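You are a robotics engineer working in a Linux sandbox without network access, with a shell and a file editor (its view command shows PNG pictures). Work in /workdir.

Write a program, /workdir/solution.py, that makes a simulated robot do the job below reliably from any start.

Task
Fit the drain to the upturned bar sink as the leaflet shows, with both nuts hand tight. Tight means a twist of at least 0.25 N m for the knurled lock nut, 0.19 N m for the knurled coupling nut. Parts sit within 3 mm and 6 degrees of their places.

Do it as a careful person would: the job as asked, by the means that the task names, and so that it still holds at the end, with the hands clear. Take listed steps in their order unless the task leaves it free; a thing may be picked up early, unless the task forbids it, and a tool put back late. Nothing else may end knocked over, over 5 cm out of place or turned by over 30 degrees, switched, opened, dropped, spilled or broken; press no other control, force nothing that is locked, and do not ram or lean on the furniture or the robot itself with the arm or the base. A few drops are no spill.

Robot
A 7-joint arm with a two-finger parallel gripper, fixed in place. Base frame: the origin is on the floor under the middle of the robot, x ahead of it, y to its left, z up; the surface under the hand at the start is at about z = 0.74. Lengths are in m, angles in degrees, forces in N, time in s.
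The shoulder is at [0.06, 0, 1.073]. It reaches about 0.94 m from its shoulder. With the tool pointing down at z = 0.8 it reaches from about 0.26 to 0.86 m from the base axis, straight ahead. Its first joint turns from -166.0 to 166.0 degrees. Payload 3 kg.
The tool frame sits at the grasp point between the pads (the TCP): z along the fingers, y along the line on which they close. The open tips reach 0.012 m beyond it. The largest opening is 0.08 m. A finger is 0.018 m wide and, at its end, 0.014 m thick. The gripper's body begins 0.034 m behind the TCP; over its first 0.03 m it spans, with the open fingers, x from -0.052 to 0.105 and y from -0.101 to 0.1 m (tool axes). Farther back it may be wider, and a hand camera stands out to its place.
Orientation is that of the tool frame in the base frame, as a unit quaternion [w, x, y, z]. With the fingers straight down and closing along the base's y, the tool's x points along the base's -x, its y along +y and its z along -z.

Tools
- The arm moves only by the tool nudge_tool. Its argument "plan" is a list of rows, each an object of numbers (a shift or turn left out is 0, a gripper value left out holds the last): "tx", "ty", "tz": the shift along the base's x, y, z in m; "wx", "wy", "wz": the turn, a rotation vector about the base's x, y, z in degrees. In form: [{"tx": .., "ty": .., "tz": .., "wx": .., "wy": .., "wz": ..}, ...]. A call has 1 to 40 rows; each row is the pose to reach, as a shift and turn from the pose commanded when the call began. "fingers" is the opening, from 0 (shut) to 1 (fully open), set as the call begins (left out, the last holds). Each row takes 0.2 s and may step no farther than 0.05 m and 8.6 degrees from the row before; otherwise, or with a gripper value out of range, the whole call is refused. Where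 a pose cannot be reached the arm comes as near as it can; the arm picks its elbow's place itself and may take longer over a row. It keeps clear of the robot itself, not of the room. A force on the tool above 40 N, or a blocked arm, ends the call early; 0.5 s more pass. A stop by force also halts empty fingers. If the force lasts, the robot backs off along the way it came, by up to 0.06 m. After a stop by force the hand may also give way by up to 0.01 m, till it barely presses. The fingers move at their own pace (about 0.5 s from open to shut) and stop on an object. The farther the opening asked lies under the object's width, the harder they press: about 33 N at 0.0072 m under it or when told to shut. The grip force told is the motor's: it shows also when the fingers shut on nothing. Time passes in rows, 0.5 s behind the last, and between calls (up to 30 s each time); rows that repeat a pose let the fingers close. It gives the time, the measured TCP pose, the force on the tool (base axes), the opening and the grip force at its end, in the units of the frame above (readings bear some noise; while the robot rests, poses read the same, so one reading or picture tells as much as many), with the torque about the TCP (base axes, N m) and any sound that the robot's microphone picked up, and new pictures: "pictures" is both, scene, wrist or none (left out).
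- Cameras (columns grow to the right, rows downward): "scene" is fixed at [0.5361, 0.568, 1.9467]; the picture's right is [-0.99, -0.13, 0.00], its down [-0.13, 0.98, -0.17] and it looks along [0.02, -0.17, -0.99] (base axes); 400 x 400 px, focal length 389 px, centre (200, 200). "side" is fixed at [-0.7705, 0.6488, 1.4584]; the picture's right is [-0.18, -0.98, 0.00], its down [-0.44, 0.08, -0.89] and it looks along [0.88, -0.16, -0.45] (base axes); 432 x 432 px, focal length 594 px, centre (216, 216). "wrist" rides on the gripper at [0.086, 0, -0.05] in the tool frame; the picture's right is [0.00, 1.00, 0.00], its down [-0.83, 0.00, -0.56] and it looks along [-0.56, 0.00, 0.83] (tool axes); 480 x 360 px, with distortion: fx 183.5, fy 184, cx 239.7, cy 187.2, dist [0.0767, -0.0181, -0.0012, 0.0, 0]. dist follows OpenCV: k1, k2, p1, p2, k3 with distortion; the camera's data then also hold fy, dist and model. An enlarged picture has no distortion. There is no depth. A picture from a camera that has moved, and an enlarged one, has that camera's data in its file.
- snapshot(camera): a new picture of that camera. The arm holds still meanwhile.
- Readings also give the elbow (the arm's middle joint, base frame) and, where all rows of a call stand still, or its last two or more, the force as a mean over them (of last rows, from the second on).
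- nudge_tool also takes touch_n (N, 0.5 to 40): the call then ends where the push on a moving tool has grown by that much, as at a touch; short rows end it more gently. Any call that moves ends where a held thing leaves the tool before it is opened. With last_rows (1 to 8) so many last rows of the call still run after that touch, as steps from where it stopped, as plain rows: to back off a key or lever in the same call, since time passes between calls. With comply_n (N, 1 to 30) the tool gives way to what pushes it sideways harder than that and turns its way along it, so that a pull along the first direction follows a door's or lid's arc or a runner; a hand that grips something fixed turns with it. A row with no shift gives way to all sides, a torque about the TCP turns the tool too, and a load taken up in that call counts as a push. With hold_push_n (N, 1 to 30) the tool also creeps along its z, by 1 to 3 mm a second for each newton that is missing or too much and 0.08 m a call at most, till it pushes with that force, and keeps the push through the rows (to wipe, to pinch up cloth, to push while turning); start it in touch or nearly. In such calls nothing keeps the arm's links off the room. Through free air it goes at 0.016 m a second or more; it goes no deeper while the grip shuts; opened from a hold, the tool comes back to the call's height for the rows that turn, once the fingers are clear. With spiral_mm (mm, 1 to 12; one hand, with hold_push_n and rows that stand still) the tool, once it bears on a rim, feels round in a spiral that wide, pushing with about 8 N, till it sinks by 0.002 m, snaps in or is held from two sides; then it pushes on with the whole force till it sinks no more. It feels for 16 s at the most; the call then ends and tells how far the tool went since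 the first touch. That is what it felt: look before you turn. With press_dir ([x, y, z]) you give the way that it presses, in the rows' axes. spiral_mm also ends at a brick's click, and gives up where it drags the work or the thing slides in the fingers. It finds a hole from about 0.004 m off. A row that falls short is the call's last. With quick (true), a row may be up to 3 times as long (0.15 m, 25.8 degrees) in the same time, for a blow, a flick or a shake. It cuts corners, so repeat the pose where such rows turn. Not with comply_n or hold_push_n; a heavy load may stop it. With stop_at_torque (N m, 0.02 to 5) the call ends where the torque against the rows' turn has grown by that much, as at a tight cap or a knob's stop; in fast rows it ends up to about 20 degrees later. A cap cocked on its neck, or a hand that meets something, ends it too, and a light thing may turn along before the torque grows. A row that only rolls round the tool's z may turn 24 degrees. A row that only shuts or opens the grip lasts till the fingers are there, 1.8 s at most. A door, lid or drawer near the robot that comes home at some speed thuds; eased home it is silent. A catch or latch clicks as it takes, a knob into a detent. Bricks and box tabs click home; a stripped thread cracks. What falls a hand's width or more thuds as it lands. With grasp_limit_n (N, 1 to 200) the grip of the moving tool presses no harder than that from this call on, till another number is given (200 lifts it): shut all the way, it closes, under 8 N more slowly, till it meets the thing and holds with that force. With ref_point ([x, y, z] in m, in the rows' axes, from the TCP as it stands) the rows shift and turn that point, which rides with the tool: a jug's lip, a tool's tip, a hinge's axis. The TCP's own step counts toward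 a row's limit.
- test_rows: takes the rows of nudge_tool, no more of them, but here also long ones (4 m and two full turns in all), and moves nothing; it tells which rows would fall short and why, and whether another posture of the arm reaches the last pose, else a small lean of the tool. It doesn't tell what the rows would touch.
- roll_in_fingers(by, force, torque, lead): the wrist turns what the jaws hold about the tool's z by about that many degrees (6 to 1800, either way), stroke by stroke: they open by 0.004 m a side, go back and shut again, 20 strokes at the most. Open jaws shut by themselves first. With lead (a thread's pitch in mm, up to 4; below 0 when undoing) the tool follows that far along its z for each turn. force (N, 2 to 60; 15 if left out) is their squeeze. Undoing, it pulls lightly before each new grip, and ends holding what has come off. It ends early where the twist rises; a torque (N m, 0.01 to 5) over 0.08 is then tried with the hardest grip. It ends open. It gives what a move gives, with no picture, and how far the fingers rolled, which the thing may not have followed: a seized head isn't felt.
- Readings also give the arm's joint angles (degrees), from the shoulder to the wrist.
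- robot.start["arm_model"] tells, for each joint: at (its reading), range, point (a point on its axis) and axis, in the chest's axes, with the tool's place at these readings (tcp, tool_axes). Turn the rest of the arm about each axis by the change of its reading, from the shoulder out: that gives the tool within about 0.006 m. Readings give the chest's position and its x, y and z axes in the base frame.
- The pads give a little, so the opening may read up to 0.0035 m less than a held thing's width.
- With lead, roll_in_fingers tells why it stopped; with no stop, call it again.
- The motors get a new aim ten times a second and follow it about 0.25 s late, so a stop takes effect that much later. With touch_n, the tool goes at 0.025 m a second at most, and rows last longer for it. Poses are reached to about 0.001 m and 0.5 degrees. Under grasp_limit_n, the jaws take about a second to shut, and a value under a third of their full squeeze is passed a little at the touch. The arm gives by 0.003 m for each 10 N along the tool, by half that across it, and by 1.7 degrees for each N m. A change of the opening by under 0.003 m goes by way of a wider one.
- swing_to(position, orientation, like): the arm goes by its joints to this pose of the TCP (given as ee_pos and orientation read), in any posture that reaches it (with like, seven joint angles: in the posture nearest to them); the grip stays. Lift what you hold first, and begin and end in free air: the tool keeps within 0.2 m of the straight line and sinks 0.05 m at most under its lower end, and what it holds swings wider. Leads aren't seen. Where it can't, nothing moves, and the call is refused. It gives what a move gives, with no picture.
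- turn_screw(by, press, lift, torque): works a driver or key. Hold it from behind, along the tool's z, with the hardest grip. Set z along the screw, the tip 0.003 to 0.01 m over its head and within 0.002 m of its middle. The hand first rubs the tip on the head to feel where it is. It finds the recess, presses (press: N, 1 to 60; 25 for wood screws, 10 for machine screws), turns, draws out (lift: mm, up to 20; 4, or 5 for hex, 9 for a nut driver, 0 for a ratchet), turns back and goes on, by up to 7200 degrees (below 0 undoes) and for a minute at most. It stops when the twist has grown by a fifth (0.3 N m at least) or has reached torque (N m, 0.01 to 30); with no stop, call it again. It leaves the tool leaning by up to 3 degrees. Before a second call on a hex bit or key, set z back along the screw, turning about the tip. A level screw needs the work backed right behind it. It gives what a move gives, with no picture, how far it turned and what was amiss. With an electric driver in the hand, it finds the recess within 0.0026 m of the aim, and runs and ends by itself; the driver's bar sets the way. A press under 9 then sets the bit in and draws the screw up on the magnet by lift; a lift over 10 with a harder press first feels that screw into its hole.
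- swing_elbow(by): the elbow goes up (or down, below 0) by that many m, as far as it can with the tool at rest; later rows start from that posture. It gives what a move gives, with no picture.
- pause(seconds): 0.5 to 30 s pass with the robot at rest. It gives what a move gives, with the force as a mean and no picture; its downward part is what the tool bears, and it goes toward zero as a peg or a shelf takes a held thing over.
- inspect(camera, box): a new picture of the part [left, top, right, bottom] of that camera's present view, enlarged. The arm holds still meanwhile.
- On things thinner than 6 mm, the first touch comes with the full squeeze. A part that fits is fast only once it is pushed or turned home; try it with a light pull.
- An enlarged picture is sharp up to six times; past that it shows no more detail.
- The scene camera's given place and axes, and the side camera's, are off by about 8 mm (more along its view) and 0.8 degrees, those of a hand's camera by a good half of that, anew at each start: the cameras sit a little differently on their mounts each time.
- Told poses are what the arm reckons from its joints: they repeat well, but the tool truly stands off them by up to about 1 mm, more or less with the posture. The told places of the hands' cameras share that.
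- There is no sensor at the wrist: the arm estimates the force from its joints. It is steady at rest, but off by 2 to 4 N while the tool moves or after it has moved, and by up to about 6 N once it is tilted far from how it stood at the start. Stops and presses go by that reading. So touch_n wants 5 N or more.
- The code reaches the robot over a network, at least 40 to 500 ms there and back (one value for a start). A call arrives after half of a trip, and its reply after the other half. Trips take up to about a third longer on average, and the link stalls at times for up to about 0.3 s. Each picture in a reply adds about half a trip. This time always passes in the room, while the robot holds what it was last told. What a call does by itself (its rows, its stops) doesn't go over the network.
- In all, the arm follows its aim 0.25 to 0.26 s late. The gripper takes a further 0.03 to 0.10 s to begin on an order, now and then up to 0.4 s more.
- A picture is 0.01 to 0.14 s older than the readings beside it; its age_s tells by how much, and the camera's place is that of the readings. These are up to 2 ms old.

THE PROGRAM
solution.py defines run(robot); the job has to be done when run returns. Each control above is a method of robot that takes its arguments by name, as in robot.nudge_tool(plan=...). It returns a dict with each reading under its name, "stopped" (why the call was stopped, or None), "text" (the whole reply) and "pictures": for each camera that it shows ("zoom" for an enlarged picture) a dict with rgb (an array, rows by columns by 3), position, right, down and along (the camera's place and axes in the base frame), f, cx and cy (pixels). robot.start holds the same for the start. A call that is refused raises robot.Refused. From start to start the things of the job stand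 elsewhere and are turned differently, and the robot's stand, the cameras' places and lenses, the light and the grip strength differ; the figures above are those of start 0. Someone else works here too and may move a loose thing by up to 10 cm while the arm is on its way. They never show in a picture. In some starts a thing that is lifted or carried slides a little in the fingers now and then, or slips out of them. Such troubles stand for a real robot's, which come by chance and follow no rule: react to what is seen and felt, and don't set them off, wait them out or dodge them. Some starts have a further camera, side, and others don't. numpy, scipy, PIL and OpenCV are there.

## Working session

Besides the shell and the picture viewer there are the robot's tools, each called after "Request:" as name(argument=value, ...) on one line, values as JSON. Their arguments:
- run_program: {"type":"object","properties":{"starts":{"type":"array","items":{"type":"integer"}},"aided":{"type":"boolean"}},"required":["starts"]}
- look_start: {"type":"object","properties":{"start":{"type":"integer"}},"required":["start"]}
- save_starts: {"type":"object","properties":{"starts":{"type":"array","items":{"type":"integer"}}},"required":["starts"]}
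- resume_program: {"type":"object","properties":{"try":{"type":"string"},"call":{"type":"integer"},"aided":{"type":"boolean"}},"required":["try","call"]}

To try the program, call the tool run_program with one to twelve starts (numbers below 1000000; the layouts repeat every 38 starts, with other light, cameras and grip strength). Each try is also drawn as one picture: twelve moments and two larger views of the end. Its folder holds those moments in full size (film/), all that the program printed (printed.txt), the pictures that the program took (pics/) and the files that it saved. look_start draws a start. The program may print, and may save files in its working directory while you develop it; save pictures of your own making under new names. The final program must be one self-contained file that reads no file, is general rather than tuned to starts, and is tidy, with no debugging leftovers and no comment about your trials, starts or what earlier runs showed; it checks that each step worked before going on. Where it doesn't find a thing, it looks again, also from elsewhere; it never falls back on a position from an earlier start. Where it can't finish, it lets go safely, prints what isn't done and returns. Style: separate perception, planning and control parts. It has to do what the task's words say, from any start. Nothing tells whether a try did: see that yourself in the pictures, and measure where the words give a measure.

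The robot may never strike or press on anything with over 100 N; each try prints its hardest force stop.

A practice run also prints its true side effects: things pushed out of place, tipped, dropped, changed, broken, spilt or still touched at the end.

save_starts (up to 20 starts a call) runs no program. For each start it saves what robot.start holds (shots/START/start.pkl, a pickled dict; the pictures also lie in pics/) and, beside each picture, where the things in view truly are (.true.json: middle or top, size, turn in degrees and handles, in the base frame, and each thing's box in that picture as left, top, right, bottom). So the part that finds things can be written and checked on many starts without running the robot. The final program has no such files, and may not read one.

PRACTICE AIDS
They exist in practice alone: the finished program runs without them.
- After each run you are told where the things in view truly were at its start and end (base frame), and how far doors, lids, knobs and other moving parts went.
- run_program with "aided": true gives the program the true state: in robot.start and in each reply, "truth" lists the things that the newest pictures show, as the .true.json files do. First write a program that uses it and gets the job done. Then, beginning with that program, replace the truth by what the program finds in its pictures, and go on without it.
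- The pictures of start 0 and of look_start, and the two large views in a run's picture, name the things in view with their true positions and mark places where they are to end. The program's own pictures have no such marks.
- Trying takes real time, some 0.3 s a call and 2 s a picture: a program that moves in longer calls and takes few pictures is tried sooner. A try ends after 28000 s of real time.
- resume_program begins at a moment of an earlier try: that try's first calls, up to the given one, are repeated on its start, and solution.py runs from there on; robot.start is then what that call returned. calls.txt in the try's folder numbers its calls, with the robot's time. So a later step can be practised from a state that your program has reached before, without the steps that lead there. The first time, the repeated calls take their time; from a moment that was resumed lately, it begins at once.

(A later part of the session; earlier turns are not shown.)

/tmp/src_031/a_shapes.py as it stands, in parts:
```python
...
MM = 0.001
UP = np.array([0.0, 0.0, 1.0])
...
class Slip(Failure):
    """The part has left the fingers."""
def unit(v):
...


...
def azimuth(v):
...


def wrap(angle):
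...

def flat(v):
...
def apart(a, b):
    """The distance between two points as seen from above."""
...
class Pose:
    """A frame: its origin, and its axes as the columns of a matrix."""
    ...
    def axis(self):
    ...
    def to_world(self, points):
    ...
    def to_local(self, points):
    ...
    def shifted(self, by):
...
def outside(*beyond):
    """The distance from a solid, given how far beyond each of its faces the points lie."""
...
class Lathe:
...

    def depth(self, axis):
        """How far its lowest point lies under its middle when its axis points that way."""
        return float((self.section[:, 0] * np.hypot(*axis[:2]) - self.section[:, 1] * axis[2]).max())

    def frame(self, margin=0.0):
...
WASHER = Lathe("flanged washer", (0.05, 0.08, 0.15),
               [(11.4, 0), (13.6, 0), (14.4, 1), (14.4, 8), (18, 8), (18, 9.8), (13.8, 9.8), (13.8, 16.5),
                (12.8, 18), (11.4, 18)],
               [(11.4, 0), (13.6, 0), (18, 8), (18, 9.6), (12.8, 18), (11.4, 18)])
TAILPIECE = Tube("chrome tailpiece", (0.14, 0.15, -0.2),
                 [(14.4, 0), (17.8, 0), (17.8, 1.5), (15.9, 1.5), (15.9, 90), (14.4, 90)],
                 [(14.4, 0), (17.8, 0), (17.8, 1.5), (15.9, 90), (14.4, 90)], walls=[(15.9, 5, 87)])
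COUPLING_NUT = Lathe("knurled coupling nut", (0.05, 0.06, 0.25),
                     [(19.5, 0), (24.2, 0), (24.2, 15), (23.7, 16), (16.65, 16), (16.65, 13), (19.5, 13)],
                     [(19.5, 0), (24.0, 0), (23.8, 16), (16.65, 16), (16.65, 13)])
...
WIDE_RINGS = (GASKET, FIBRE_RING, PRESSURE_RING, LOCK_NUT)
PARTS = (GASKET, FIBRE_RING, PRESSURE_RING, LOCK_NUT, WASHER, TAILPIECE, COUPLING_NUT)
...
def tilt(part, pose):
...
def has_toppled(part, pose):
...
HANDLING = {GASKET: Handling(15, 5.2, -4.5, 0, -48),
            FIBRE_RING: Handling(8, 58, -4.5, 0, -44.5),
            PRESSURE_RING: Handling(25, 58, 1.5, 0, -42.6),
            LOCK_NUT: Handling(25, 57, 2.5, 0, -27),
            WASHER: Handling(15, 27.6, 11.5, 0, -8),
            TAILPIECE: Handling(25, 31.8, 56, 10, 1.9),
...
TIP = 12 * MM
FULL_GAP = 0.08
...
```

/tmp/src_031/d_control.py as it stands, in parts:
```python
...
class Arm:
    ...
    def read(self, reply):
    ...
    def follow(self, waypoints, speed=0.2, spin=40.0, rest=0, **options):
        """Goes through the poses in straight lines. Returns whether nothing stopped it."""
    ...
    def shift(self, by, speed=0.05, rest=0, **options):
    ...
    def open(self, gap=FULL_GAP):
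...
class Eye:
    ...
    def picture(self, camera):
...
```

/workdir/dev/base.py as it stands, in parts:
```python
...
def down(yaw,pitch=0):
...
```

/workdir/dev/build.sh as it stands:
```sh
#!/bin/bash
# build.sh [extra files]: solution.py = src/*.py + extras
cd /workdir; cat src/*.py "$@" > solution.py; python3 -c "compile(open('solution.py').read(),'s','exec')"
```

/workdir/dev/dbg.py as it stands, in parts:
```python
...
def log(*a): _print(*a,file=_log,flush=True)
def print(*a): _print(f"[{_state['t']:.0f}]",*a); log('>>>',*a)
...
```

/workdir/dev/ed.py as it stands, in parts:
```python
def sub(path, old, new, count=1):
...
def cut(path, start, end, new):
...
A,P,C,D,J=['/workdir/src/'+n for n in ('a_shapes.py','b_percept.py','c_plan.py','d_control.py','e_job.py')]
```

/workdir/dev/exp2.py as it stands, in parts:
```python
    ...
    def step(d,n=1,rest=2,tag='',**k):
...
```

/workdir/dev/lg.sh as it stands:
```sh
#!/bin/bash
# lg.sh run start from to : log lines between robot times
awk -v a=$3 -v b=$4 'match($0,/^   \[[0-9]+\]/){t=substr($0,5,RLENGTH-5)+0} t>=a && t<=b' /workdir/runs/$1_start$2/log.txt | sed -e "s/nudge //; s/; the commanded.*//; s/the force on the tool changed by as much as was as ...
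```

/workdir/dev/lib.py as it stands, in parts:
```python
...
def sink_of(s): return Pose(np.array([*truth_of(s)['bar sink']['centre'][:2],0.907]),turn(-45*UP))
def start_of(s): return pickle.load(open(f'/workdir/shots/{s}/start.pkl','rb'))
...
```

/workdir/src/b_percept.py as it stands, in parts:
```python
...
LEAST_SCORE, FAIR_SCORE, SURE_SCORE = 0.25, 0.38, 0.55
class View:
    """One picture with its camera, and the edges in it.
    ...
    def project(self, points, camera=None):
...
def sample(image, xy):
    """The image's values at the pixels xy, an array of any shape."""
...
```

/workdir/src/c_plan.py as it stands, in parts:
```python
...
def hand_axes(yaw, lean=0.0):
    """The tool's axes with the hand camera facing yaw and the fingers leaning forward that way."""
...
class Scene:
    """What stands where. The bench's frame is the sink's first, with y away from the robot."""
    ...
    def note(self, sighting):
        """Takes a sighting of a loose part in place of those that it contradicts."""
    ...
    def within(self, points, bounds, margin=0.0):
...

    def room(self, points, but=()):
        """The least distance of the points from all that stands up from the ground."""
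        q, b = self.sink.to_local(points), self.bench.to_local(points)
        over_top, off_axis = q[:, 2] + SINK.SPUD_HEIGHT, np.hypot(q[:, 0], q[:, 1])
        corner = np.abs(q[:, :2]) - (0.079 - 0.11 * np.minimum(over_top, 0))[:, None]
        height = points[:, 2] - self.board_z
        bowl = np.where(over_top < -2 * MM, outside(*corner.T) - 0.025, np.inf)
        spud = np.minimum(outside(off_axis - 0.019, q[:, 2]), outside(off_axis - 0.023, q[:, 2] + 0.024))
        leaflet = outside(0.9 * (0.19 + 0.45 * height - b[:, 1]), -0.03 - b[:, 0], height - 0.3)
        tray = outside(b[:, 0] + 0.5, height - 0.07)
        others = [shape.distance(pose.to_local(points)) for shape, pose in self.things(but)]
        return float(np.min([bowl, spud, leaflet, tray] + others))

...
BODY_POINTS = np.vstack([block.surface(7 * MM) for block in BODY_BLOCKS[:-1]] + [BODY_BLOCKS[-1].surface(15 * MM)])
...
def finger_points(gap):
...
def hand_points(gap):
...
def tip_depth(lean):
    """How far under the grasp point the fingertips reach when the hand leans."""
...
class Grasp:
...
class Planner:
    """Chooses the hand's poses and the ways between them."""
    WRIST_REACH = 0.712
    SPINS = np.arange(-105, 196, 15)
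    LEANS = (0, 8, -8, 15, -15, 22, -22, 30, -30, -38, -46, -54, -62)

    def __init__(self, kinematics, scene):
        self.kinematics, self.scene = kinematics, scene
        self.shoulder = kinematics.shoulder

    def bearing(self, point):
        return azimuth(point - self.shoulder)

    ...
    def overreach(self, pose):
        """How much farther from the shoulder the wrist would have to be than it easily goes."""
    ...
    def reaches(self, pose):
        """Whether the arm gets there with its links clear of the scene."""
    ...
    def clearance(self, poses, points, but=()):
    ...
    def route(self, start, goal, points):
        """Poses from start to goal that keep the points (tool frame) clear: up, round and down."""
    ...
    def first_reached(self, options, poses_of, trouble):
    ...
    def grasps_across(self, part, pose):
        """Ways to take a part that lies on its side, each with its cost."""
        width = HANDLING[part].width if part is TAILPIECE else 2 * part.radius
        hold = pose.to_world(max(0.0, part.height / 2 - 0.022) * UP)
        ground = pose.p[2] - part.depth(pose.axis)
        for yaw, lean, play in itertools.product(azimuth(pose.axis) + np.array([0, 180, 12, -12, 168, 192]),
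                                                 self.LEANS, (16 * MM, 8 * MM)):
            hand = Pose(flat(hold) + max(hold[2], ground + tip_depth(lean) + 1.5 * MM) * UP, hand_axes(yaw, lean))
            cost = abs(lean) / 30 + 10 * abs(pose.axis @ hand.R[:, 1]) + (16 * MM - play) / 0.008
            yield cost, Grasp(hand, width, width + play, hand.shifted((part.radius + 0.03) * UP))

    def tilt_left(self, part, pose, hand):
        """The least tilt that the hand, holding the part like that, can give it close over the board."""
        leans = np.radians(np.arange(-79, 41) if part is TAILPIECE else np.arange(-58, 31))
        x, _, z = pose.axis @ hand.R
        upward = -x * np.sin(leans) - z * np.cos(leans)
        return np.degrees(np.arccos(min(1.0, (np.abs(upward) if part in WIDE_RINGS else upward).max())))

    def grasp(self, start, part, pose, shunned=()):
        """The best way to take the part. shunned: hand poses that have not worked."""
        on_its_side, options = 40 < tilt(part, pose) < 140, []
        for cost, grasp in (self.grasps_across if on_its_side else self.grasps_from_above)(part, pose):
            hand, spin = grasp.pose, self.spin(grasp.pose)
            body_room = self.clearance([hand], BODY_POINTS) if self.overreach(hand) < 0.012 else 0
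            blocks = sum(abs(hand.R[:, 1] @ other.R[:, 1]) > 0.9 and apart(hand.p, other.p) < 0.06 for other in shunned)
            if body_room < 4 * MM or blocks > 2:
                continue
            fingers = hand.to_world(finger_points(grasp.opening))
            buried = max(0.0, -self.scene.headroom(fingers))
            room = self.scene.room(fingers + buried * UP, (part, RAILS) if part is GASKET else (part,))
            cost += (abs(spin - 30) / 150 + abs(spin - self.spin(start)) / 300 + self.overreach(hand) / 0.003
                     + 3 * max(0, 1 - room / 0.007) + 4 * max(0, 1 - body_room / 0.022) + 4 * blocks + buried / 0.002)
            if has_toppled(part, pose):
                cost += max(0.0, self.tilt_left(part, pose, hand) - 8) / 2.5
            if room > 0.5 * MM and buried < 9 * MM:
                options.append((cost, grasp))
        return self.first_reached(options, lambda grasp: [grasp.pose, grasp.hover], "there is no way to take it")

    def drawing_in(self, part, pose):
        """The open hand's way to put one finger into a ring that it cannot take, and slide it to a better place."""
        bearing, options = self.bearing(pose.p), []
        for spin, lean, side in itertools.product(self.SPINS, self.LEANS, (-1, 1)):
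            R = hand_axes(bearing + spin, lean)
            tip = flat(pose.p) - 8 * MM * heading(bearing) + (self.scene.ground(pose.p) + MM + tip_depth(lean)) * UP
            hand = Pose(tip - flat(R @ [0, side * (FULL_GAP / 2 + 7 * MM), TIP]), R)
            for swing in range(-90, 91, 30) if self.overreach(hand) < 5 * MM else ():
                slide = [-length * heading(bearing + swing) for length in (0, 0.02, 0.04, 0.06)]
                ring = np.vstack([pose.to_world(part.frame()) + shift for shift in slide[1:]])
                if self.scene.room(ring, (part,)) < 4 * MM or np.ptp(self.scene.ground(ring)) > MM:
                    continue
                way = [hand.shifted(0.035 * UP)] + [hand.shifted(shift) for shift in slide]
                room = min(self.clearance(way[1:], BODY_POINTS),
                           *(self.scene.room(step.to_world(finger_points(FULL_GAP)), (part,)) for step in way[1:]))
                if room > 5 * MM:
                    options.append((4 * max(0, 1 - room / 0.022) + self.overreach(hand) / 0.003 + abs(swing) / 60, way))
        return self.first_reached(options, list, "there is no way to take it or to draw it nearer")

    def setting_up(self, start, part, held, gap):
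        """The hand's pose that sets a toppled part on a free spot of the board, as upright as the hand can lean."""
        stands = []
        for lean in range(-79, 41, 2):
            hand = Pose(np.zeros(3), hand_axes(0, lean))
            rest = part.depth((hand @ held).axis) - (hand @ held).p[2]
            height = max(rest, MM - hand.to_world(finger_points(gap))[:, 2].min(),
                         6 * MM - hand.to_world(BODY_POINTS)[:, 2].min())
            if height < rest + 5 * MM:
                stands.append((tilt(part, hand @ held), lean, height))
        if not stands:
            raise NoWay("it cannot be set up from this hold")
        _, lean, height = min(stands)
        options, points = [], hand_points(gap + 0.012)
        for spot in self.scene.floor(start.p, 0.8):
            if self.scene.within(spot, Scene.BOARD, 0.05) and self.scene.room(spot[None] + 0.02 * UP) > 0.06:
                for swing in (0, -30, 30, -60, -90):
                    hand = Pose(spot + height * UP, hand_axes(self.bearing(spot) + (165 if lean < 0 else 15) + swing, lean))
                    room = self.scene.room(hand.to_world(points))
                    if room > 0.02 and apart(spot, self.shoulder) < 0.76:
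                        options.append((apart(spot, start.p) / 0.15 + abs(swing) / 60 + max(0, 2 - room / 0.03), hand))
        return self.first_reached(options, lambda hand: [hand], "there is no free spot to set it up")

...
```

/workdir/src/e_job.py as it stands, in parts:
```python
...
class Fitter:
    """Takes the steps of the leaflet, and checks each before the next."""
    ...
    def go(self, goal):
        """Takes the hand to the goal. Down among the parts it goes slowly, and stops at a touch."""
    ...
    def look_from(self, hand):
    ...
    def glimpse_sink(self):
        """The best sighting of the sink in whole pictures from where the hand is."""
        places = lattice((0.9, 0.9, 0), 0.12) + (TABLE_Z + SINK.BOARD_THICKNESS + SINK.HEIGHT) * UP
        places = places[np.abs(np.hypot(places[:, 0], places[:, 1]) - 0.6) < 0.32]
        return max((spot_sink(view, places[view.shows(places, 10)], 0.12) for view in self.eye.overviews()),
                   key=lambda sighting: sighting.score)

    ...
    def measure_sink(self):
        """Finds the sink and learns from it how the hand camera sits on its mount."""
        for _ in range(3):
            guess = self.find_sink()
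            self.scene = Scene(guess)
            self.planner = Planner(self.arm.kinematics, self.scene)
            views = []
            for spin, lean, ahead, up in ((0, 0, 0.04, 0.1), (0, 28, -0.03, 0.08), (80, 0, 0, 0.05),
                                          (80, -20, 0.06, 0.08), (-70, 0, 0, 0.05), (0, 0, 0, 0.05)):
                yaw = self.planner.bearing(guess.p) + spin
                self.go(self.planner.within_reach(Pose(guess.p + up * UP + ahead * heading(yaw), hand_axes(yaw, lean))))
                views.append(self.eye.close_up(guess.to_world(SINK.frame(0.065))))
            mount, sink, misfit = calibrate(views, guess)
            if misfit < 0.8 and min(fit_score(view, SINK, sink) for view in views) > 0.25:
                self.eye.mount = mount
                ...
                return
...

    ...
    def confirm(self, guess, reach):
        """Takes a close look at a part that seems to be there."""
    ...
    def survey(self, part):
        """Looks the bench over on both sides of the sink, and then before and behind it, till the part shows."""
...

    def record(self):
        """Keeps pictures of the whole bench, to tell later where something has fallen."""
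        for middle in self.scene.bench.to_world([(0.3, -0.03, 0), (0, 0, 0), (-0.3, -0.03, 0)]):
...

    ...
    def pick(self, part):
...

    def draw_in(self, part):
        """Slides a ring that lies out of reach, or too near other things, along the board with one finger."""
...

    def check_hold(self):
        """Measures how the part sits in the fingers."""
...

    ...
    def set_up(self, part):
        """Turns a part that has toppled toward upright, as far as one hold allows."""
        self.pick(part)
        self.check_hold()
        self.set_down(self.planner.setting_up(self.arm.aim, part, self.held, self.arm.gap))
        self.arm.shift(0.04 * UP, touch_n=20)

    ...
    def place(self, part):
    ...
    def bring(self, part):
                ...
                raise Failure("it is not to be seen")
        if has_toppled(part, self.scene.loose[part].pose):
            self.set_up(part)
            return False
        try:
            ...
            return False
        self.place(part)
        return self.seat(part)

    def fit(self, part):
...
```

```bash
cd /workdir && cat dev/lib.py && cat dev/t12.py && ls runs/033_start7 | grep -v "^d[0-9]" | head -30; ls shots | wc -l
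```

```text
import sys,glob,pickle,json,os
sys.path.insert(0,'/workdir/dev')
from mont import mont
for _f in sorted(glob.glob('/workdir/src/*.py')): exec(compile(open(_f).read(),_f,'exec'))
np.set_printoptions(precision=4,suppress=True,linewidth=200)
def draw(view,items,scale=1):
    im=cv2.resize(view.rgb[...,::-1],None,fx=scale,fy=scale,interpolation=cv2.INTER_CUBIC)
    for shape,pose in items:
        for p in visible_outline(view,shape,pose,2*MM)[1]: cv2.circle(im,tuple(np.round(((p+.5)*scale-.5)*8).astype(int)),5,(0,255,0),-1,cv2.LINE_AA,3)
    return im
def loadpic(path):
    j=json.load(open(path[:-4]+'.json')); j['rgb']=cv2.imread(path)[...,::-1].copy(); return j
def truth_of(s):
    t={}
    for f in glob.glob(f'/workdir/shots/{s}/pics/*.true.json'):
        for x in json.load(open(f))['things']: t[x['name']]=x
    if 'bar sink' not in t: t['bar sink']=dict(centre=list(np.array(t['rubber gasket']['centre'][:2])+[0.2263,-0.1273])+[0.828],yaw=-45)
    return t
def sink_of(s): return Pose(np.array([*truth_of(s)['bar sink']['centre'][:2],0.907]),turn(-45*UP))
def start_of(s): return pickle.load(open(f'/workdir/shots/{s}/start.pkl','rb'))
def load_data(s):
    d=pickle.load(open(f'/workdir/runs/018_start{s}/data.pkl','rb'))
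    d['mount']=Pose(*d['mount']); d['sink']=Pose(*d['sink']); return d
DS=[1,5,10,11,13,17,25,32,3,22,29,36]
from lib import *
import time
from multiprocessing import Pool
np.set_printoptions(precision=0)
def one(a):
    s,k=a; rng=np.random.default_rng(s*100+k)
    st=start_of(s); T=truth_of(s); K=Kinematics(st); sc=Scene(sink_of(s)); P=Planner(K,sc)
    part=PARTS[k]
    for p in PARTS[k+1:]:
        if p.name in T: sc.note(Sighting(p,upright(T[p.name]['centre']),1.0))
    for p in PARTS[:k]: sc.note_fitted(p,sc.on_axis(p,TIGHT_SEAT.get(p,HANDLING[p].seat)))
    start=Pose(sc.sink.p+0.15*UP,hand_axes(P.bearing(sc.sink.p))); out=[]
    tips={GASKET:[0],FIBRE_RING:[0],PRESSURE_RING:[0,90],LOCK_NUT:[0,90],WASHER:[0,180,66,114],TAILPIECE:[91],COUPLING_NUT:[0,180,90]}[part]
    for tip in tips:
      for where in ('top','board'):
        if where=='top' and tip==90: continue
        R=turn(tip*heading(rng.uniform(0,360)))
        for _ in range(200):
            q=rng.uniform(-1,1,2)*([.085,.085] if where=='top' else [.3,.2]); p=sc.bench.to_world([*q,0]); p[2]=sc.ground(p)+part.depth(R[:,2])
            pose=Pose(p,R); f=pose.to_world(part.frame())
            if sc.room(f+0.003*UP)>0.002 and np.hypot(*q)>0.03+part.radius and (where=='top')==(p[2]>0.84): break
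        sc.loose[part]=Sighting(part,pose,1); o=f"{s:2d} {part.name[-10:]:10s} {tip:3d} {where:5s} {q*1000} r{apart(p,P.shoulder):.2f} "
        try:
            g=P.grasp(start,part,pose); pol=P.polar(g.pose); o+=f"spin {pol[3]:.0f} lean {-pol[5]:.0f} b{P.clearance([g.pose],BODY_POINTS)*1000:.0f}"
            try: P.route(start,g.hover,hand_points(0.08))
            except NoWay: o+=' NOROUTE'
            del sc.loose[part]; held=g.pose.inverse()@pose
            try:
                if has_toppled(part,pose):
                    h=P.setting_up(g.hover,part,held,g.width); o+=f" -> tilt {tilt(part,h@held):.0f}"
                    P.route(g.hover,h.shifted(0.02*UP),np.vstack([hand_points(g.width),held.to_world(part.frame())]))
                else:
                    ax=P.placing(g.hover,part,held,g.width)
                    P.route(g.hover,P.presenting(part,held,ax,sc.on_axis(part,HANDLING[part].entry+(0.045 if part is COUPLING_NUT else .011)).p),np.vstack([hand_points(g.width),held.to_world(part.frame())]))
            except NoWay as e: o+=' THEN '+str(e)
        except NoWay:
            o+='NOWAY'
            if part in WIDE_RINGS and not has_toppled(part,pose):
                try: P.drawing_in(part,pose); o+=' draw ok'
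                except NoWay: o+=' nor draw'
        sc.loose.pop(part,None); out.append(o)
    return out
if __name__=='__main__':
  S=[int(x) for x in sys.argv[1].split(',')]; Ks=[int(x) for x in sys.argv[2].split(',')] if len(sys.argv)>2 else range(7)
  with Pool(2) as pool:
    for o in pool.imap(one,[(s,k) for k in Ks for s in S]): print('\n'.join(o),flush=True)
calls.txt
film
film.png
log.txt
nov050.pkl
nov051.pkl
nov052.pkl
nov082.pkl
nov083.pkl
nov084.pkl
pics
printed.txt
solution.py
study034.pkl
study053.pkl
study067.pkl
study080.pkl
study085.pkl
study087.pkl
study089.pkl
study091.pkl
study093.pkl
study095.pkl
38
```

```bash
cd /workdir && cat > dev/t14.py <<'E'
from lib import *
ims=[]
for s in range(0,38):
    st=start_of(s); v=View(st['pictures']['scene']); sk=sink_of(s)
    u,w=np.meshgrid(np.arange(-0.25,0.55,0.0025),np.arange(0.6,0.05,-0.0025))
    pts=sk.to_world(np.dstack([u,w,0*u])); pts[...,2]=0.74
    im=sample(v.rgb,v.project(pts))[...,::-1].copy()
    for y in (0.16,0.19,0.25): 
        r=int((0.6-y)/0.0025); im[r,::4]=(0,0,255)
    c=int((0.25-0.03)/0.0025); im[::4,c]=(0,0,255)
    cv2.putText(im,str(s),(5,20),0,.7,(0,255,0),2); ims.append(im)
ims=ims[:20]
cv2.imwrite('/tmp/leaf.png',np.vstack([np.hstack(ims[i:i+4]) for i in range(0,20,4)]))
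E
cd dev && python3 t14.py
```

```text
(no output)
```

View /tmp/leaf.png

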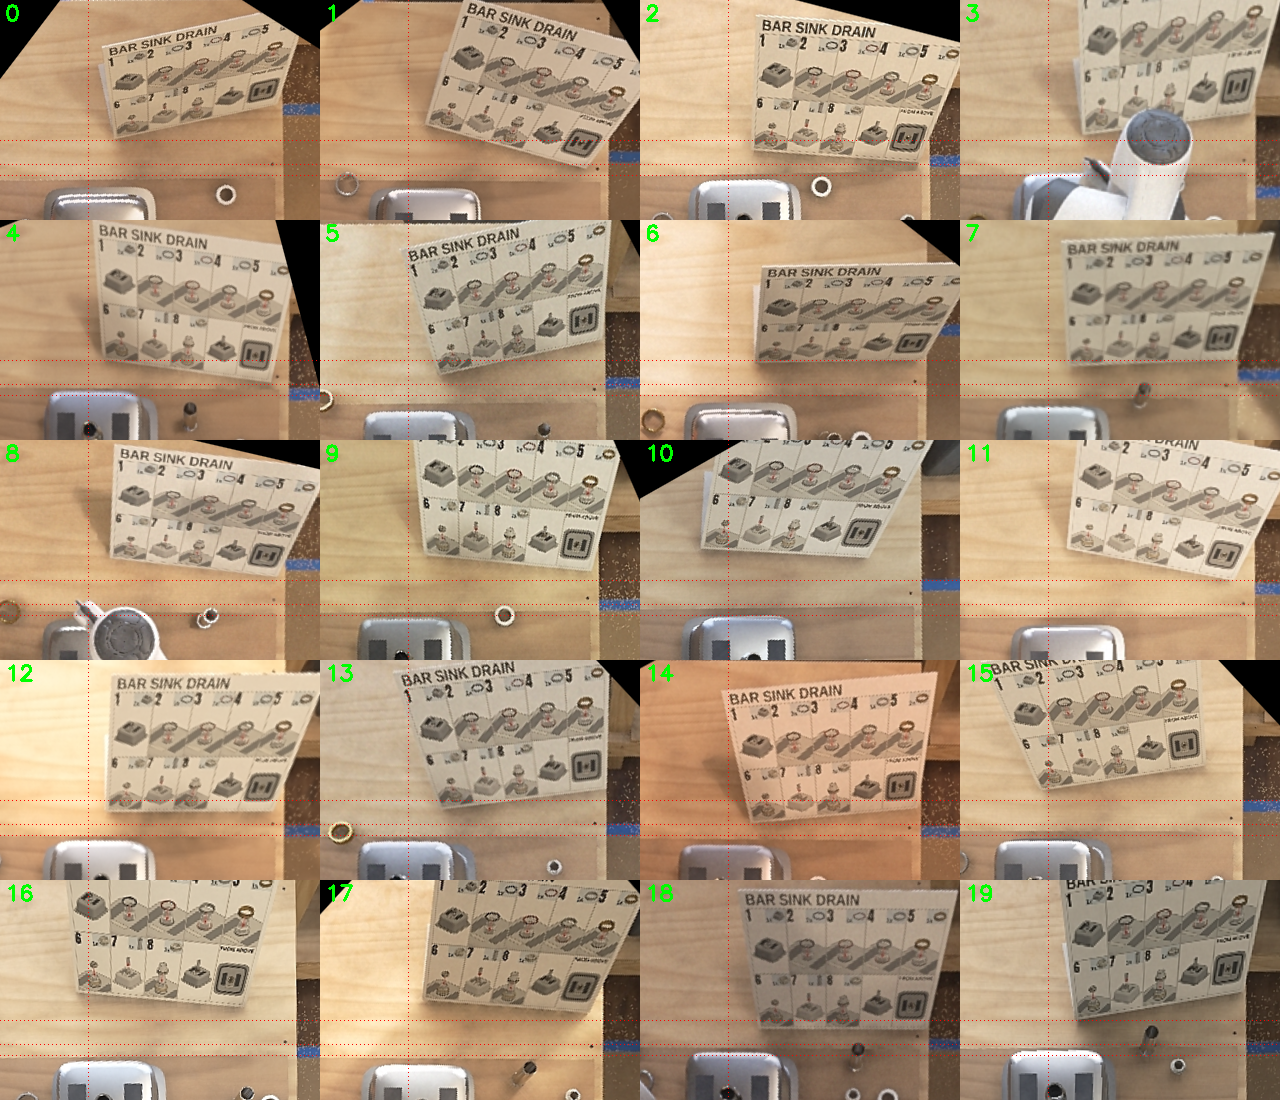

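```bash
cd /workdir && cp -r src /tmp/src_033 && cat dev/ed.py && cat dev/t10.py && cd dev && time python3 t10.py | cut -c1-200 | grep -i "draw\|NOWAY\|no way" | head -20
```

```text
def sub(path, old, new, count=1):
    s=open(path).read()
    assert s.count(old)>=1, (path, old[:60])
    open(path,'w').write(s.replace(old,new,count))
def cut(path, start, end, new):
    s=open(path).read()
    a=s.index(start); b=s.index(end,a)
    open(path,'w').write(s[:a]+new+s[b:])
A,P,C,D,J=['/workdir/src/'+n for n in ('a_shapes.py','b_percept.py','c_plan.py','d_control.py','e_job.py')]
from lib import *
import time
from multiprocessing import Pool
def one(s):
    st=start_of(s); T=truth_of(s); K=Kinematics(st); sc=Scene(sink_of(s)); P=Planner(K,sc)
    for p in PARTS:
        if p.name in T: sc.note(Sighting(p,upright(T[p.name]['centre']),1.0))
    start=Pose(sc.sink.p+0.05*UP,hand_axes(P.bearing(sc.sink.p))); o=f'{s:2d} '
    for p in PARTS:
        if p not in sc.loose: continue
        t=time.time()
        try:
            g=P.grasp(start,p,sc.loose[p].pose); q=P.polar(g.pose)
            o+=f"|{q[3]:4.0f},{q[4]:2.0f},{q[5]:3.0f} o{P.overreach(g.pose)*1000:.0f} b{P.clearance([g.pose],BODY_POINTS)*1000:2.0f}"
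        except NoWay:
            w=P.drawing_in(p,sc.loose[p].pose); d=w[-1].p-w[1].p; o+=f'| DRAW {P.polar(w[1])[3:]} {d} b{P.clearance(w[1:],BODY_POINTS):.3f} {time.time()-t:.0f}s'
            sc.loose[p].pose.p+=d*0.85; g=P.grasp(start,p,sc.loose[p].pose); o+=f' then {P.polar(g.pose)[3:]}'
        del sc.loose[p]
    for p in (LOCK_NUT,COUPLING_NUT):
        m=sc.on_axis(p,TIGHT_SEAT[p]).p
        f,l=P.stroke(p,m); o+=f' {f},{l}'
        r=P.route(Pose(sc.sink.p+0.13*UP,start.R),P.on_nut(p,m,f+35,0.065),hand_points(0.08)); o+=f' z{max(x.p[2] for x in r):.2f}'
    return o
with Pool(2) as pool:
    for o in pool.map(one,range(38)): print(o)
 1 |  28, 0, -0 o0 b38|   0, 0,  0 o0 b37| DRAW [176.9071   0.      30.    ] [-0.049  -0.0347  0.    ] b0.010 1s then [195.      -0.0001  15.    ]|  45, 0, -8 o0 b19| -60,-0, 38 o0 b20|  45, 0,  0 o0 
real	1m34.674s
user	3m0.492s
sys	0m0.153s
```

```bash
cd /workdir && bash dev/lg.sh 032 8 1090 1200 230 | grep -a "STUDY\|>>>\|DROPPED" ; bash dev/lg.sh 022 13 545 630 230 | grep -a "tail\|>>>" | head -20; bash dev/lg.sh 033 7 560 660 230 | grep -a "STUDY\|>>>\|DROPPED\|NOV";  bash dev/lg.sh 033 6 1165 1290 230 | grep -a "STUDY\|>>>\|DROPPED\|NOV"; bash dev/lg.sh 033 6 996 1130 230 | grep -a "STUDY\|>>>\|DROPPED\|NOV\|setting\|grasp"
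```

```text
>>> The chrome tailpiece: it slipped out of the fingers.
  #[172, 173] STUDY 9.1s at [372.  385.  859.4] scale 1.6 chrome tailpiece fit 0.22 col 1.00 p[344.2 360.4 900.5] tilt 13.8 err[-296.8   62.4  106.5] ttilt 0
  #[174, 175] STUDY 9.6s at [435.1 548.5 740.7] scale 1.3 chrome tailpiece fit 0.22 col 1.00 p[418.2 557.9 753.6] tilt 85.2 err[-222.8  259.9  -40.4] ttilt 0
>>> The chrome tailpiece: it is not to be seen.
  #[182, 183] STUDY 9.5s at [372.  385.  858.9] scale 1.6 chrome tailpiece fit 0.22 col 1.00 p[344.4 360.3 900.6] tilt 13.6 err[-296.6   62.3  106.6] ttilt 0
>>> The chrome tailpiece: it slipped out of the fingers.
      chrome tailpiece fit 0.53 col 1.00 p[585.2 108.  790.9] tilt 0.5 err[ 1.2 -1.  -3.1] ttilt 0
      chrome tailpiece fit 0.58 col 1.00 p[584.3 108.5 793.8] tilt 0.5 err[ 0.3 -0.5 -0.2] ttilt 0
  #56 approach 0.3s scale 3.0: chrome tailpiece fit 0.74 col 1.00 p[584.  108.7 793.9] tilt 0.1 err[ 0.  -0.3 -0.1] ttilt 0
  #57 check_hold 0.1s scale 3.0: chrome tailpiece fit 0.68 col 1.00 p[359.5 378.9 973.8] tilt 0.1 err[ 0.5 -0.1  0.8] ttilt 0
  #59 check_hold 0.1s scale 3.0: chrome tailpiece fit 0.69 col 1.00 p[356.9 380.6 973.2] tilt 0.0 err[-0.1 -0.4  0.2] ttilt 0
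  #61 check_hold 0.1s scale 3.0: chrome tailpiece fit 0.69 col 1.00 p[356.8 380.5 973.4] tilt 0.1 err[-0.2 -0.5  0.4] ttilt 0
  #63 check_hold 0.1s scale 3.0: chrome tailpiece fit 0.69 col 1.00 p[356.9 380.6 973.3] tilt 0.0 err[-0.1 -0.4  0.3] ttilt 0
  #65 check_hold 0.1s scale 3.0: chrome tailpiece fit 0.69 col 1.00 p[356.9 380.6 973.3] tilt 0.0 err[-0.1 -0.4  0.3] ttilt 0
>>> The chrome tailpiece: it could not be lined up with the spud.
      chrome tailpiece fit 0.41 col 1.00 p[572.9  37.5 762.7] tilt 87.5 err[ 0.9 -1.5 -3.3] ttilt 91
DROPPED chrome tailpiece ([0.652, 0.452, 0.757], 91)
>>> The chrome tailpiece: forced drop.
  #[80, 81] STUDY 9.8s at [547.2 437.8 749.7] scale 1.3 chrome tailpiece fit 0.16 col 1.00 p[497.8 455.1 780.3] tilt 143.2 err[-154.2    3.1   23.3] ttilt 91
  #82 NOV 385 [642.7 480.7 740.7]
  #83 NOV 495 [704.2 461.5 740.7]
  #84 NOV 
  #[85, 86] STUDY 9.7s at [704.2 461.5 740.7] scale 1.6 chrome tailpiece fit 0.45 col 1.00 p[652.  452.2 756.6] tilt 92.4 err[-0.   0.2 -0.4] ttilt 91
>>> The chrome tailpiece: there is no way to take it.
  #[87, 88] STUDY 9.3s at [652.  452.2 740.7] scale 1.6 chrome tailpiece fit 0.48 col 1.00 p[652.8 452.2 756.2] tilt 89.3 err[ 0.8  0.2 -0.8] ttilt 91
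>>> The chrome tailpiece: there is no way to take it.
DROPPED chrome tailpiece ([0.686, 0.48, 0.762], 85)
>>> The chrome tailpiece: forced drop.
  #[148, 149] STUDY 8.2s at [520.9 376.2 858.3] scale 1.6 chrome tailpiece fit 0.19 col 1.00 p[497.  436.3 881.5] tilt 109.1 err[-189.   -43.7  119.5] ttilt 85
  #150 NOV 380 [689.5 505.5 739.1]
  #151 NOV 447 [726.6 510.9 739.1]; 243 [512.5 448.8 858.3]
  #152 NOV 115 [483.8 441.3 858.3]
  #[153, 154] STUDY 10.2s at [726.6 510.9 739.1] scale 1.6 chrome tailpiece fit 0.28 col 1.00 p[682.8 484.6 755.6] tilt 93.1 err[-3.2  4.6 -6.4] ttilt 85
  #[155, 156] STUDY 9.4s at [689.5 505.5 739.1] scale 1.6 chrome tailpiece fit 0.45 col 1.00 p[686.5 480.4 760.9] tilt 85.9 err[ 0.5  0.4 -1.1] ttilt 85
>>> The chrome tailpiece: there is no way to take it.
  #[157, 158] STUDY 9.4s at [686.5 480.4 739.1] scale 1.5 chrome tailpiece fit 0.49 col 1.00 p[686.1 480.4 760.9] tilt 86.1 err[ 0.1  0.4 -1.1] ttilt 85
>>> The chrome tailpiece: there is no way to take it.
>>> The flanged washer: it slipped out of the fingers.
  #[121, 122] STUDY 4.2s at [642.4 164.2 748.1] scale 1.8 flanged washer fit 0.23 col 0.94 p[615.8 162.5 748.6] tilt 175.5 err[-50.2  74.5  -9.4] ttilt 0
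  #123 NOV 
  #124 NOV 236 [510.3 448.8 858. ]
  #125 NOV 89 [482.8 440.3 858. ]
  #[126, 127] STUDY 4.3s at [510.3 448.8 858. ] scale 1.7 flanged washer fit 0.20 col 1.00 p[499.  434.4 879.6] tilt 149.2 err[-167.   346.4  121.6] ttilt 0
  grasp 1.0s polar [612.7   8.3 771.8  30.    0.    0. ] open 42 body 39
  grasp 1.0s polar [612.6   8.3 771.9  30.    0.    0. ] open 42 body 39
>>> OK flanged washer
```

```bash
cd /workdir && cat > /tmp/e1.py <<'E'
exec(open('/workdir/dev/ed.py').read())
sub(C,'''        leaflet = outside(0.9 * (0.19 + 0.45 * height - b[:, 1]), -0.03 - b[:, 0], height - 0.3)
''','''        leaflet = outside(0.9 * (self.leaflet_foot() + 0.45 * height - b[:, 1]), -0.03 - b[:, 0], height - 0.3)
''')
sub(C,'''    def room(self, points, but=()):
''','''    def leaflet_foot(self):
        """How near the leaflet may stand, in the bench's y: behind the board, and behind any part that lies there."""
        ends = [self.bench.to_local(seen.pose.p) + [0, part.extent(self.bench.R[:, 1] @ seen.pose.axis), 0]
                for part, seen in self.loose.items()]
        return max([0.19] + [y for x, y, _ in ends if x > -0.03])

    def room(self, points, but=()):
''')
sub(A,'''    def depth(self, axis):
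        """How far its lowest point lies under its middle when its axis points that way."""
        return float((self.section[:, 0] * np.hypot(*axis[:2]) - self.section[:, 1] * axis[2]).max())
''','''    def extent(self, cosine):
        """How far it reaches from its middle in a direction that makes that cosine with its axis."""
        return float((self.section @ [np.sqrt(max(0.0, 1 - cosine ** 2)), cosine]).max())

    def depth(self, axis):
        """How far its lowest point lies under its middle when its axis points that way."""
        return self.extent(-axis[2])
''')
cut(C,'''        width = HANDLING[part].width if part is TAILPIECE else 2 * part.radius
''','''    def tilt_left(''','''        width = HANDLING[part].width if part is TAILPIECE else 2 * part.radius
        holds = [(0, 23 * MM), (1.5, 5 * MM), (9, -22 * MM)] if part is TAILPIECE else [(0, 0.0)]
        for yaw, lean, play, (cost, along) in itertools.product(
                azimuth(pose.axis) + np.array([0, 180, 12, -12, 168, 192]), self.LEANS, (16 * MM, 8 * MM), holds):
            hold = pose.to_world(along * UP)
            ground = max(pose.p[2] - part.depth(pose.axis), self.scene.ground(hold))
            hand = Pose(flat(hold) + max(hold[2], ground + tip_depth(lean) + 1.5 * MM) * UP, hand_axes(yaw, lean))
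            cost += abs(lean) / 30 + 10 * abs(pose.axis @ hand.R[:, 1]) + (16 * MM - play) / 0.008
            yield cost, Grasp(hand, width, width + play, hand.shifted((part.radius + 0.03) * UP))

''')
sub(C,'''                cost += max(0.0, self.tilt_left(part, pose, hand) - 8) / 2.5
''','''                cost += np.clip(self.tilt_left(part, pose, hand) - 8, 0, 20 if part is TAILPIECE else 180) / 2.5
''')
cut(C,'''    def drawing_in(self, part, pose):''','''    def setting_up(''','''    def slides(self, part, pose):
        """The directions in which a part can slide that far, each with the cost of the place that it comes to."""
        frame, scene = pose.to_world(part.frame()), self.scene
        level, least = scene.ground(frame), min(scene.room(frame, (part,)), 4 * MM) - MM
        for way in map(heading, azimuth(pose.axis) + np.arange(0, 360, 30)):
            swept = np.vstack([frame + share * self.SLIDE * way for share in (1 / 3, 2 / 3, 1)])
            ground, end = scene.ground(swept), pose.p + self.SLIDE * way
            if (scene.room(swept, (part,)) > least and scene.within(end, Scene.TABLE, 0.05)
                    and level.min() - 3 * MM < ground.min() and ground.max() < level.max() + MM):
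                crowding = max(0.0, 0.1 - scene.room(end[None], (part,)))
                yield (crowding + 2 * max(0.0, apart(end, self.shoulder) - 0.6)) / 0.02, way

    def shoving(self, part, pose):
        """The open hand's way to slide a part that it cannot take to a better place, with one finger.

        The finger goes into a ring that lies flat, and behind anything else.
        """
        hollow, options = part in WIDE_RINGS and not has_toppled(part, pose), []
        for cost, way in self.slides(part, pose):
            first = 8 * MM if hollow else -part.extent(-way @ pose.axis) - 18 * MM
            tips = flat(pose.p) + np.linspace(first, first + self.SLIDE + 8 * MM, 4)[:, None] * way
            tips[:, 2] = self.scene.ground(np.vstack([tips, pose.p])).max() + MM
            for spin, lean, side in itertools.product(self.SPINS, self.LEANS[:10], (-1, 1)):
                R = hand_axes(self.bearing(pose.p) + spin, lean)
                finger = flat(R @ [0, side * (FULL_GAP / 2 + 7 * MM), TIP]) - tip_depth(lean) * UP
                hands = [Pose(tip - finger, R) for tip in tips]
                strain = max(self.overreach(hands[0]), self.overreach(hands[-1]))
                if strain > 5 * MM or self.scene.room(hands[0].to_world(finger_points(FULL_GAP)), (part,) * hollow) < 3 * MM:
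                    continue
                room = min(self.clearance(hands[::3], BODY_POINTS),
                           *(self.scene.room(hand.to_world(finger_points(FULL_GAP)), (part,)) for hand in hands))
                if room > 4 * MM:
                    over = hands[0].shifted((2 * part.depth(pose.axis) + 0.025) * UP)
                    options.append((cost + 4 * max(0, 1 - room / 0.022) + strain / 0.003 + abs(lean) / 30, [over] + hands))
        return self.first_reached(options, list, "there is no way to take it or to shove it to a better place")

''')
sub(C,'''    LEANS = (0,''','''    SLIDE = 0.06
    LEANS = (0,''')
sub(C,'''        """The hand's pose that sets a toppled part on a free spot of the board, as upright as the hand can lean."""
''','''        """The hand's pose that sets a toppled part on a free spot of the board, as upright as the hand can lean.

        A tube that would fall over again is laid down flat, to be taken better from there.
        """
''')
sub(C,'''            if height < rest + 5 * MM:
                stands.append((tilt(part, hand @ held), lean, height))
''','''            left = tilt(part, hand @ held)
            if height < rest + 5 * MM:
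                stands.append((16 + abs(left - 90) if part is TAILPIECE and left > 16 else left, lean, height))
''')
cut(J,'''    def draw_in(self, part):''','''    def check_hold(''','''    def shove(self, part):
        """Slides a part that lies out of reach, or too near other things, along the ground with one finger."""
        for _ in range(2):
            over, down, *slide = self.planner.shoving(part, self.scene.loose[part].pose)
            self.look_from(over)
            seen = self.confirm(self.scene.loose[part], (9 * MM, 9 * MM, 4 * MM))
            if seen.score > FAIR_SCORE:
                self.scene.note(seen)
        self.arm.follow([down], 0.025, touch_n=6)
        self.arm.follow([step.shifted((self.arm.aim.p[2] - down.p[2]) * UP) for step in slide], 0.025, touch_n=10)
        self.scene.loose[part].pose.p += flat(self.arm.pose.p - down.p)
        self.arm.shift(0.04 * UP, touch_n=20)

''')
sub(J,'''        """Turns a part that has toppled toward upright, as far as one hold allows."""
        self.pick(part)
        self.check_hold()
''','''        """Turns a part that had toppled toward upright, as far as this hold allows."""
        self.check_hold()
''')
cut(J,'''        if has_toppled(part, self.scene.loose[part].pose):
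            self.set_up(part)
''','''        self.place(part)
''','''        toppled = has_toppled(part, self.scene.loose[part].pose)
        if toppled:
            self.take_stock()
        try:
            self.pick(part)
        except NoWay:
            self.shove(part)
            return False
        if toppled:
            self.set_up(part)
            return False
''')
sub(J,'''    def record(self):
''','''    def take_stock(self):
        """Looks for the parts that have not been seen yet, so that nothing is set down on them."""
        sought = self.scene.loose[self.part]
        for part in PARTS:
            if part not in self.scene.fitted and part not in self.scene.loose:
                self.survey(part)
        self.scene.note(sought)

    def record(self):
''')
E
python3 /tmp/e1.py && sed -i 's/drawing_in/shoving/g' dev/t10.py dev/t12.py dev/dbg.py && python3 - <<'E'
s=open('/workdir/dev/t12.py').read()
s=s.replace('''            if part in WIDE_RINGS and not has_toppled(part,pose):
                try: P.shoving(part,pose); o+=' draw ok'
                except NoWay: o+=' nor draw'
''','''            for _ in range(3):
                t=time.time()
                try: w=P.shoving(part,pose); d=unit(w[-1].p-w[1].p)*0.06; o+=f' shove {d@sc.bench.R*1000} {time.time()-t:.0f}s'
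                except NoWay: o+=' NOR SHOVE'; break
                pose.p+=d; pose.p[2]=sc.ground(pose.p)+part.depth(pose.axis)
                try: P.grasp(start,part,pose); o+=' ok'; break
                except NoWay: pass
''').replace("TAILPIECE:[91]","TAILPIECE:[91]*4").replace("[.3,.2]","[.3,.22]")
s=s.replace("r{apart(p,P.shoulder):.2f} ","r{apart(p,P.shoulder):.2f} a{wrap(azimuth(pose.axis)+45):.0f} ")
open('/workdir/dev/t12.py','w').write(s)
E
cd dev && time python3 t12.py 0,1,2,3,5,6,7,9 5
```

```text
 0  tailpiece  91 top   [52.  3.] r0.63 a-115 spin -25 lean -0 b8 -> tilt 90
 0  tailpiece  91 board [-268.  -51.] r0.67 a58 spin 120 lean 8 b16 -> tilt 4
 0  tailpiece  91 top   [-77. -77.] r0.57 a102 spin 178 lean 8 b10 -> tilt 4
 0  tailpiece  91 board [-39. 209.] r0.85 a-45 NOWAY NOR SHOVE
 0  tailpiece  91 top   [ 59. -18.] r0.61 a-82 spin 8 lean 8 b16 -> tilt 4
 0  tailpiece  91 board [ 106. -193.] r0.44 a132 spin 46 lean 8 b16 -> tilt 90
 0  tailpiece  91 top   [-74.  30.] r0.68 a155 spin -128 lean 8 b16 -> tilt 4
 0  tailpiece  91 board [-164.  174.] r0.84 a-92 spin -18 lean 8 b10 -> tilt 4
 1  tailpiece  91 top   [ 84. -69.] r0.61 a-175 spin -90 lean 8 b11 -> tilt 4
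 1  tailpiece  91 board [-181. -104.] r0.65 a137 spin 200 lean 15 b11 -> tilt 1
 1  tailpiece  91 top   [-48.  38.] r0.74 a72 spin 151 lean 8 b12 -> tilt 4
 1  tailpiece  91 board [-167. -105.] r0.64 a91 spin 142 lean 8 b6 -> tilt 90
 1  tailpiece  91 top   [61. 60.] r0.74 a155 spin -117 lean 8 b9 -> tilt 90
 1  tailpiece  91 board [-206. -101.] r0.66 a70 spin 132 lean -0 b7 -> tilt 12
 1  tailpiece  91 top   [ 51. -80.] r0.61 a-159 spin -65 lean 30 b4 -> tilt 12
 1  tailpiece  91 board [ 196. -181.] r0.51 a-86 spin 14 lean 8 b16 -> tilt 4
 2  tailpiece  91 top   [-53. -14.] r0.63 a-78 NOWAY shove [-12.  59.   0.] 2s ok
 2  tailpiece  91 board [ -22. -179.] r0.46 a4 NOWAY shove [60.  4.  0.] 1s shove [60.  4.  0.] 1s ok
 2  tailpiece  91 top   [79. 68.] r0.70 a94 spin 185 lean 8 b16 -> tilt 4
 2  tailpiece  91 board [-30. 157.] r0.79 a174 NOWAY NOR SHOVE
 2  tailpiece  91 top   [ 75. -10.] r0.62 a-81 spin 10 lean 15 b13 -> tilt 1
 2  tailpiece  91 board [-192.  -52.] r0.63 a44 spin -69 lean 15 b11 -> tilt 89
 2  tailpiece  91 top   [84. -6.] r0.63 a128 spin 219 lean 8 b7 -> tilt 4
 2  tailpiece  91 board [ -73. -212.] r0.44 a-65 spin 8 lean 8 b16 -> tilt 4
 3  tailpiece  91 top   [  8. -72.] r0.41 a-148 spin -61 lean 8 b16 -> tilt 4
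 3  tailpiece  91 board [260.   7.] r0.55 a177 spin -68 lean 8 b13 -> tilt 4
 3  tailpiece  91 top   [-34. -39.] r0.45 a-10 spin 71 lean 8 b5 -> tilt 90
 3  tailpiece  91 board [-222. -156.] r0.40 a-41 spin 14 lean 8 b16 -> tilt 4
 3  tailpiece  91 top   [54. -4.] r0.48 a100 spin 208 lean -8 b13 -> tilt 90
 3  tailpiece  91 board [-102.  190.] r0.68 a112 NOWAY shove [-59.   8.   0.] 3s ok
 3  tailpiece  91 top   [-55. -71.] r0.42 a-18 spin -126 lean -54 b7 -> tilt 12
 3  tailpiece  91 board [ 108. -187.] r0.31 a-131 spin 155 lean -38 b8 -> tilt 14
 5  tailpiece  91 top   [ 35. -82.] r0.56 a-99 spin -18 lean 8 b16 -> tilt 4
 5  tailpiece  91 board [-253.  -76.] r0.67 a-45 spin 12 lean 8 b16 -> tilt 4
 5  tailpiece  91 top   [81. 13.] r0.65 a-115 spin -40 lean 8 b10 -> tilt 13
 5  tailpiece  91 board [-123.  153.] r0.82 a39 NOWAY NOR SHOVE
 5  tailpiece  91 top   [-14.  81.] r0.72 a139 spin 218 lean 8 b16 -> tilt 4
 5  tailpiece  91 board [ 257. -182.] r0.47 a131 spin -123 lean 8 b23 -> tilt 4
 5  tailpiece  91 top   [ 69. -12.] r0.62 a-124 spin -37 lean 8 b8 -> tilt 90
 5  tailpiece  91 board [-266. -181.] r0.59 a-136 spin -88 lean 8 b16 -> tilt 4
 6  tailpiece  91 top   [-73. -33.] r0.55 a-5 spin 83 lean -0 b8 -> tilt 12
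 6  tailpiece  91 board [-157.  137.] r0.73 a-103 spin -11 lean -8 b5 -> tilt 90
 6  tailpiece  91 top   [ 27. -48.] r0.54 a179 spin -82 lean 8 b7 -> tilt 90
 6  tailpiece  91 board [-202.  170.] r0.77 a56 spin 135 lean -0 b16 -> tilt 12
 6  tailpiece  91 top   [66. 53.] r0.64 a-48 spin 53 lean 30 b10 -> tilt 0
 6  tailpiece  91 board [ -10. -186.] r0.40 a109 spin 22 lean 15 b11 -> tilt 89
 6  tailpiece  91 top   [ 80. -81.] r0.51 a53 spin -23 lean -54 b7 -> tilt 0
 6  tailpiece  91 board [197.  50.] r0.67 a-45 spin 68 lean 8 b16 -> tilt 4
 7  tailpiece  91 top   [-71.  26.] r0.59 a123 spin 195 lean 8 b16 -> tilt 4
 7  tailpiece  91 board [-216. -132.] r0.52 a10 spin 51 lean 8 b5 -> tilt 13
 7  tailpiece  91 top   [62.  1.] r0.54 a-101 spin -28 lean -0 b8 -> tilt 90
 7  tailpiece  91 board [-234.  154.] r0.77 a-71 spin -8 lean 8 b16 -> tilt 4
 7  tailpiece  91 top   [74. -8.] r0.53 a-64 spin 22 lean 8 b16 -> tilt 4
 7  tailpiece  91 board [ -26. -219.] r0.34 a-37 spin 31 lean 8 b16 -> tilt 4
 7  tailpiece  91 top   [ 28. -68.] r0.47 a152 spin -129 lean 8 b8 -> tilt 4
 7  tailpiece  91 board [  43. -173.] r0.37 a124 spin 23 lean 15 b8 -> tilt 89
 9  tailpiece  91 top   [-82. -17.] r0.60 a-59 spin 11 lean 8 b5 -> tilt 90
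 9  tailpiece  91 board [-204.   47.] r0.70 a0 spin -114 lean -0 b18 -> tilt 90
 9  tailpiece  91 top   [-31.  84.] r0.68 a171 spin -113 lean 8 b16 -> tilt 4
 9  tailpiece  91 board [-230.  -10.] r0.67 a-84 spin -26 lean 8 b13 -> tilt 4
 9  tailpiece  91 top   [-28. -77.] r0.52 a22 spin 98 lean 8 b6 -> tilt 4
 9  tailpiece  91 board [  78. -147.] r0.44 a-178 NOWAY shove [60.  2.  0.] 1s ok
 9  tailpiece  91 top   [47. 32.] r0.62 a-55 NOWAY NOR SHOVE
 9  tailpiece  91 board [ 239. -120.] r0.48 a-113 spin -8 lean 8 b16 -> tilt 4
real	0m35.624s
user	1m7.433s
sys	0m0.152s
```

```bash
cd /workdir && cat > dev/topple.py <<'E'


# ---- development: forced toppling ----
_place=Fitter.place; _count={}; DROP={WASHER:2,TAILPIECE:3,COUPLING_NUT:2}; SKIP=WIDE_RINGS
def _dropping(self,part):
    if _count.get(part,0)>=DROP.get(part,0): return _place(self,part)
    _count[part]=_count.get(part,0)+1; rng=_state['rng']; P=self.planner; sc=self.scene
    self.check_hold()
    pts=np.vstack([hand_points(self.arm.gap+0.02),self.held.to_world(part.frame())])
    for _ in range(3000):
        p=sc.bench.to_world([rng.uniform(0.0,0.32),rng.uniform(-0.1,0.1),0]); p[2]=sc.ground(p)
        lean=rng.uniform(28,55)*rng.choice([-1,1]) if part is TAILPIECE else rng.uniform(-75,-55)
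        h=Pose(p,hand_axes(P.bearing(p)+rng.uniform(-60,190),lean))
        h=h.shifted((p[2]-h.to_world(pts)[:,2].min()+rng.uniform(0.01,0.03))*UP)
        if P.clearance([h],pts)>0.009 and sc.room(p[None]+0.01*UP)>0.03 and P.overreach(h)==0 and P.reaches(h):
            try: P.route(self.arm.aim,h,pts); break
            except NoWay: pass
    self.go(h)
    self.arm.open()
    self.arm.shift(0.03*UP)
    self.eye.picture('wrist'); self.eye.picture('scene'); t=_T.get(part.name); log('DROPPED',part.name,t and (t['centre'],t.get('tilt')))
    raise Slip("forced drop")
Fitter.place=_dropping
def _run(robot):
    p=robot.start['ee_pos']; _state['rng']=np.random.default_rng(int(1e4*(p[0]+p[1]+p[2]))+SEED)
    Fitter.TRIES=16; f=Fitter(robot); f.measure_sink(); f.record()
    for part in PARTS:
        if part in SKIP: continue
        try: f.fit(part); print('OK',part.name)
        except Failure as e:
            print('FAILED',part.name,e); f.held=None
            if part is TAILPIECE: break
SEED=0
E
bash dev/build.sh dev/dbg.py dev/topple.py
```

```text
(no output)
```

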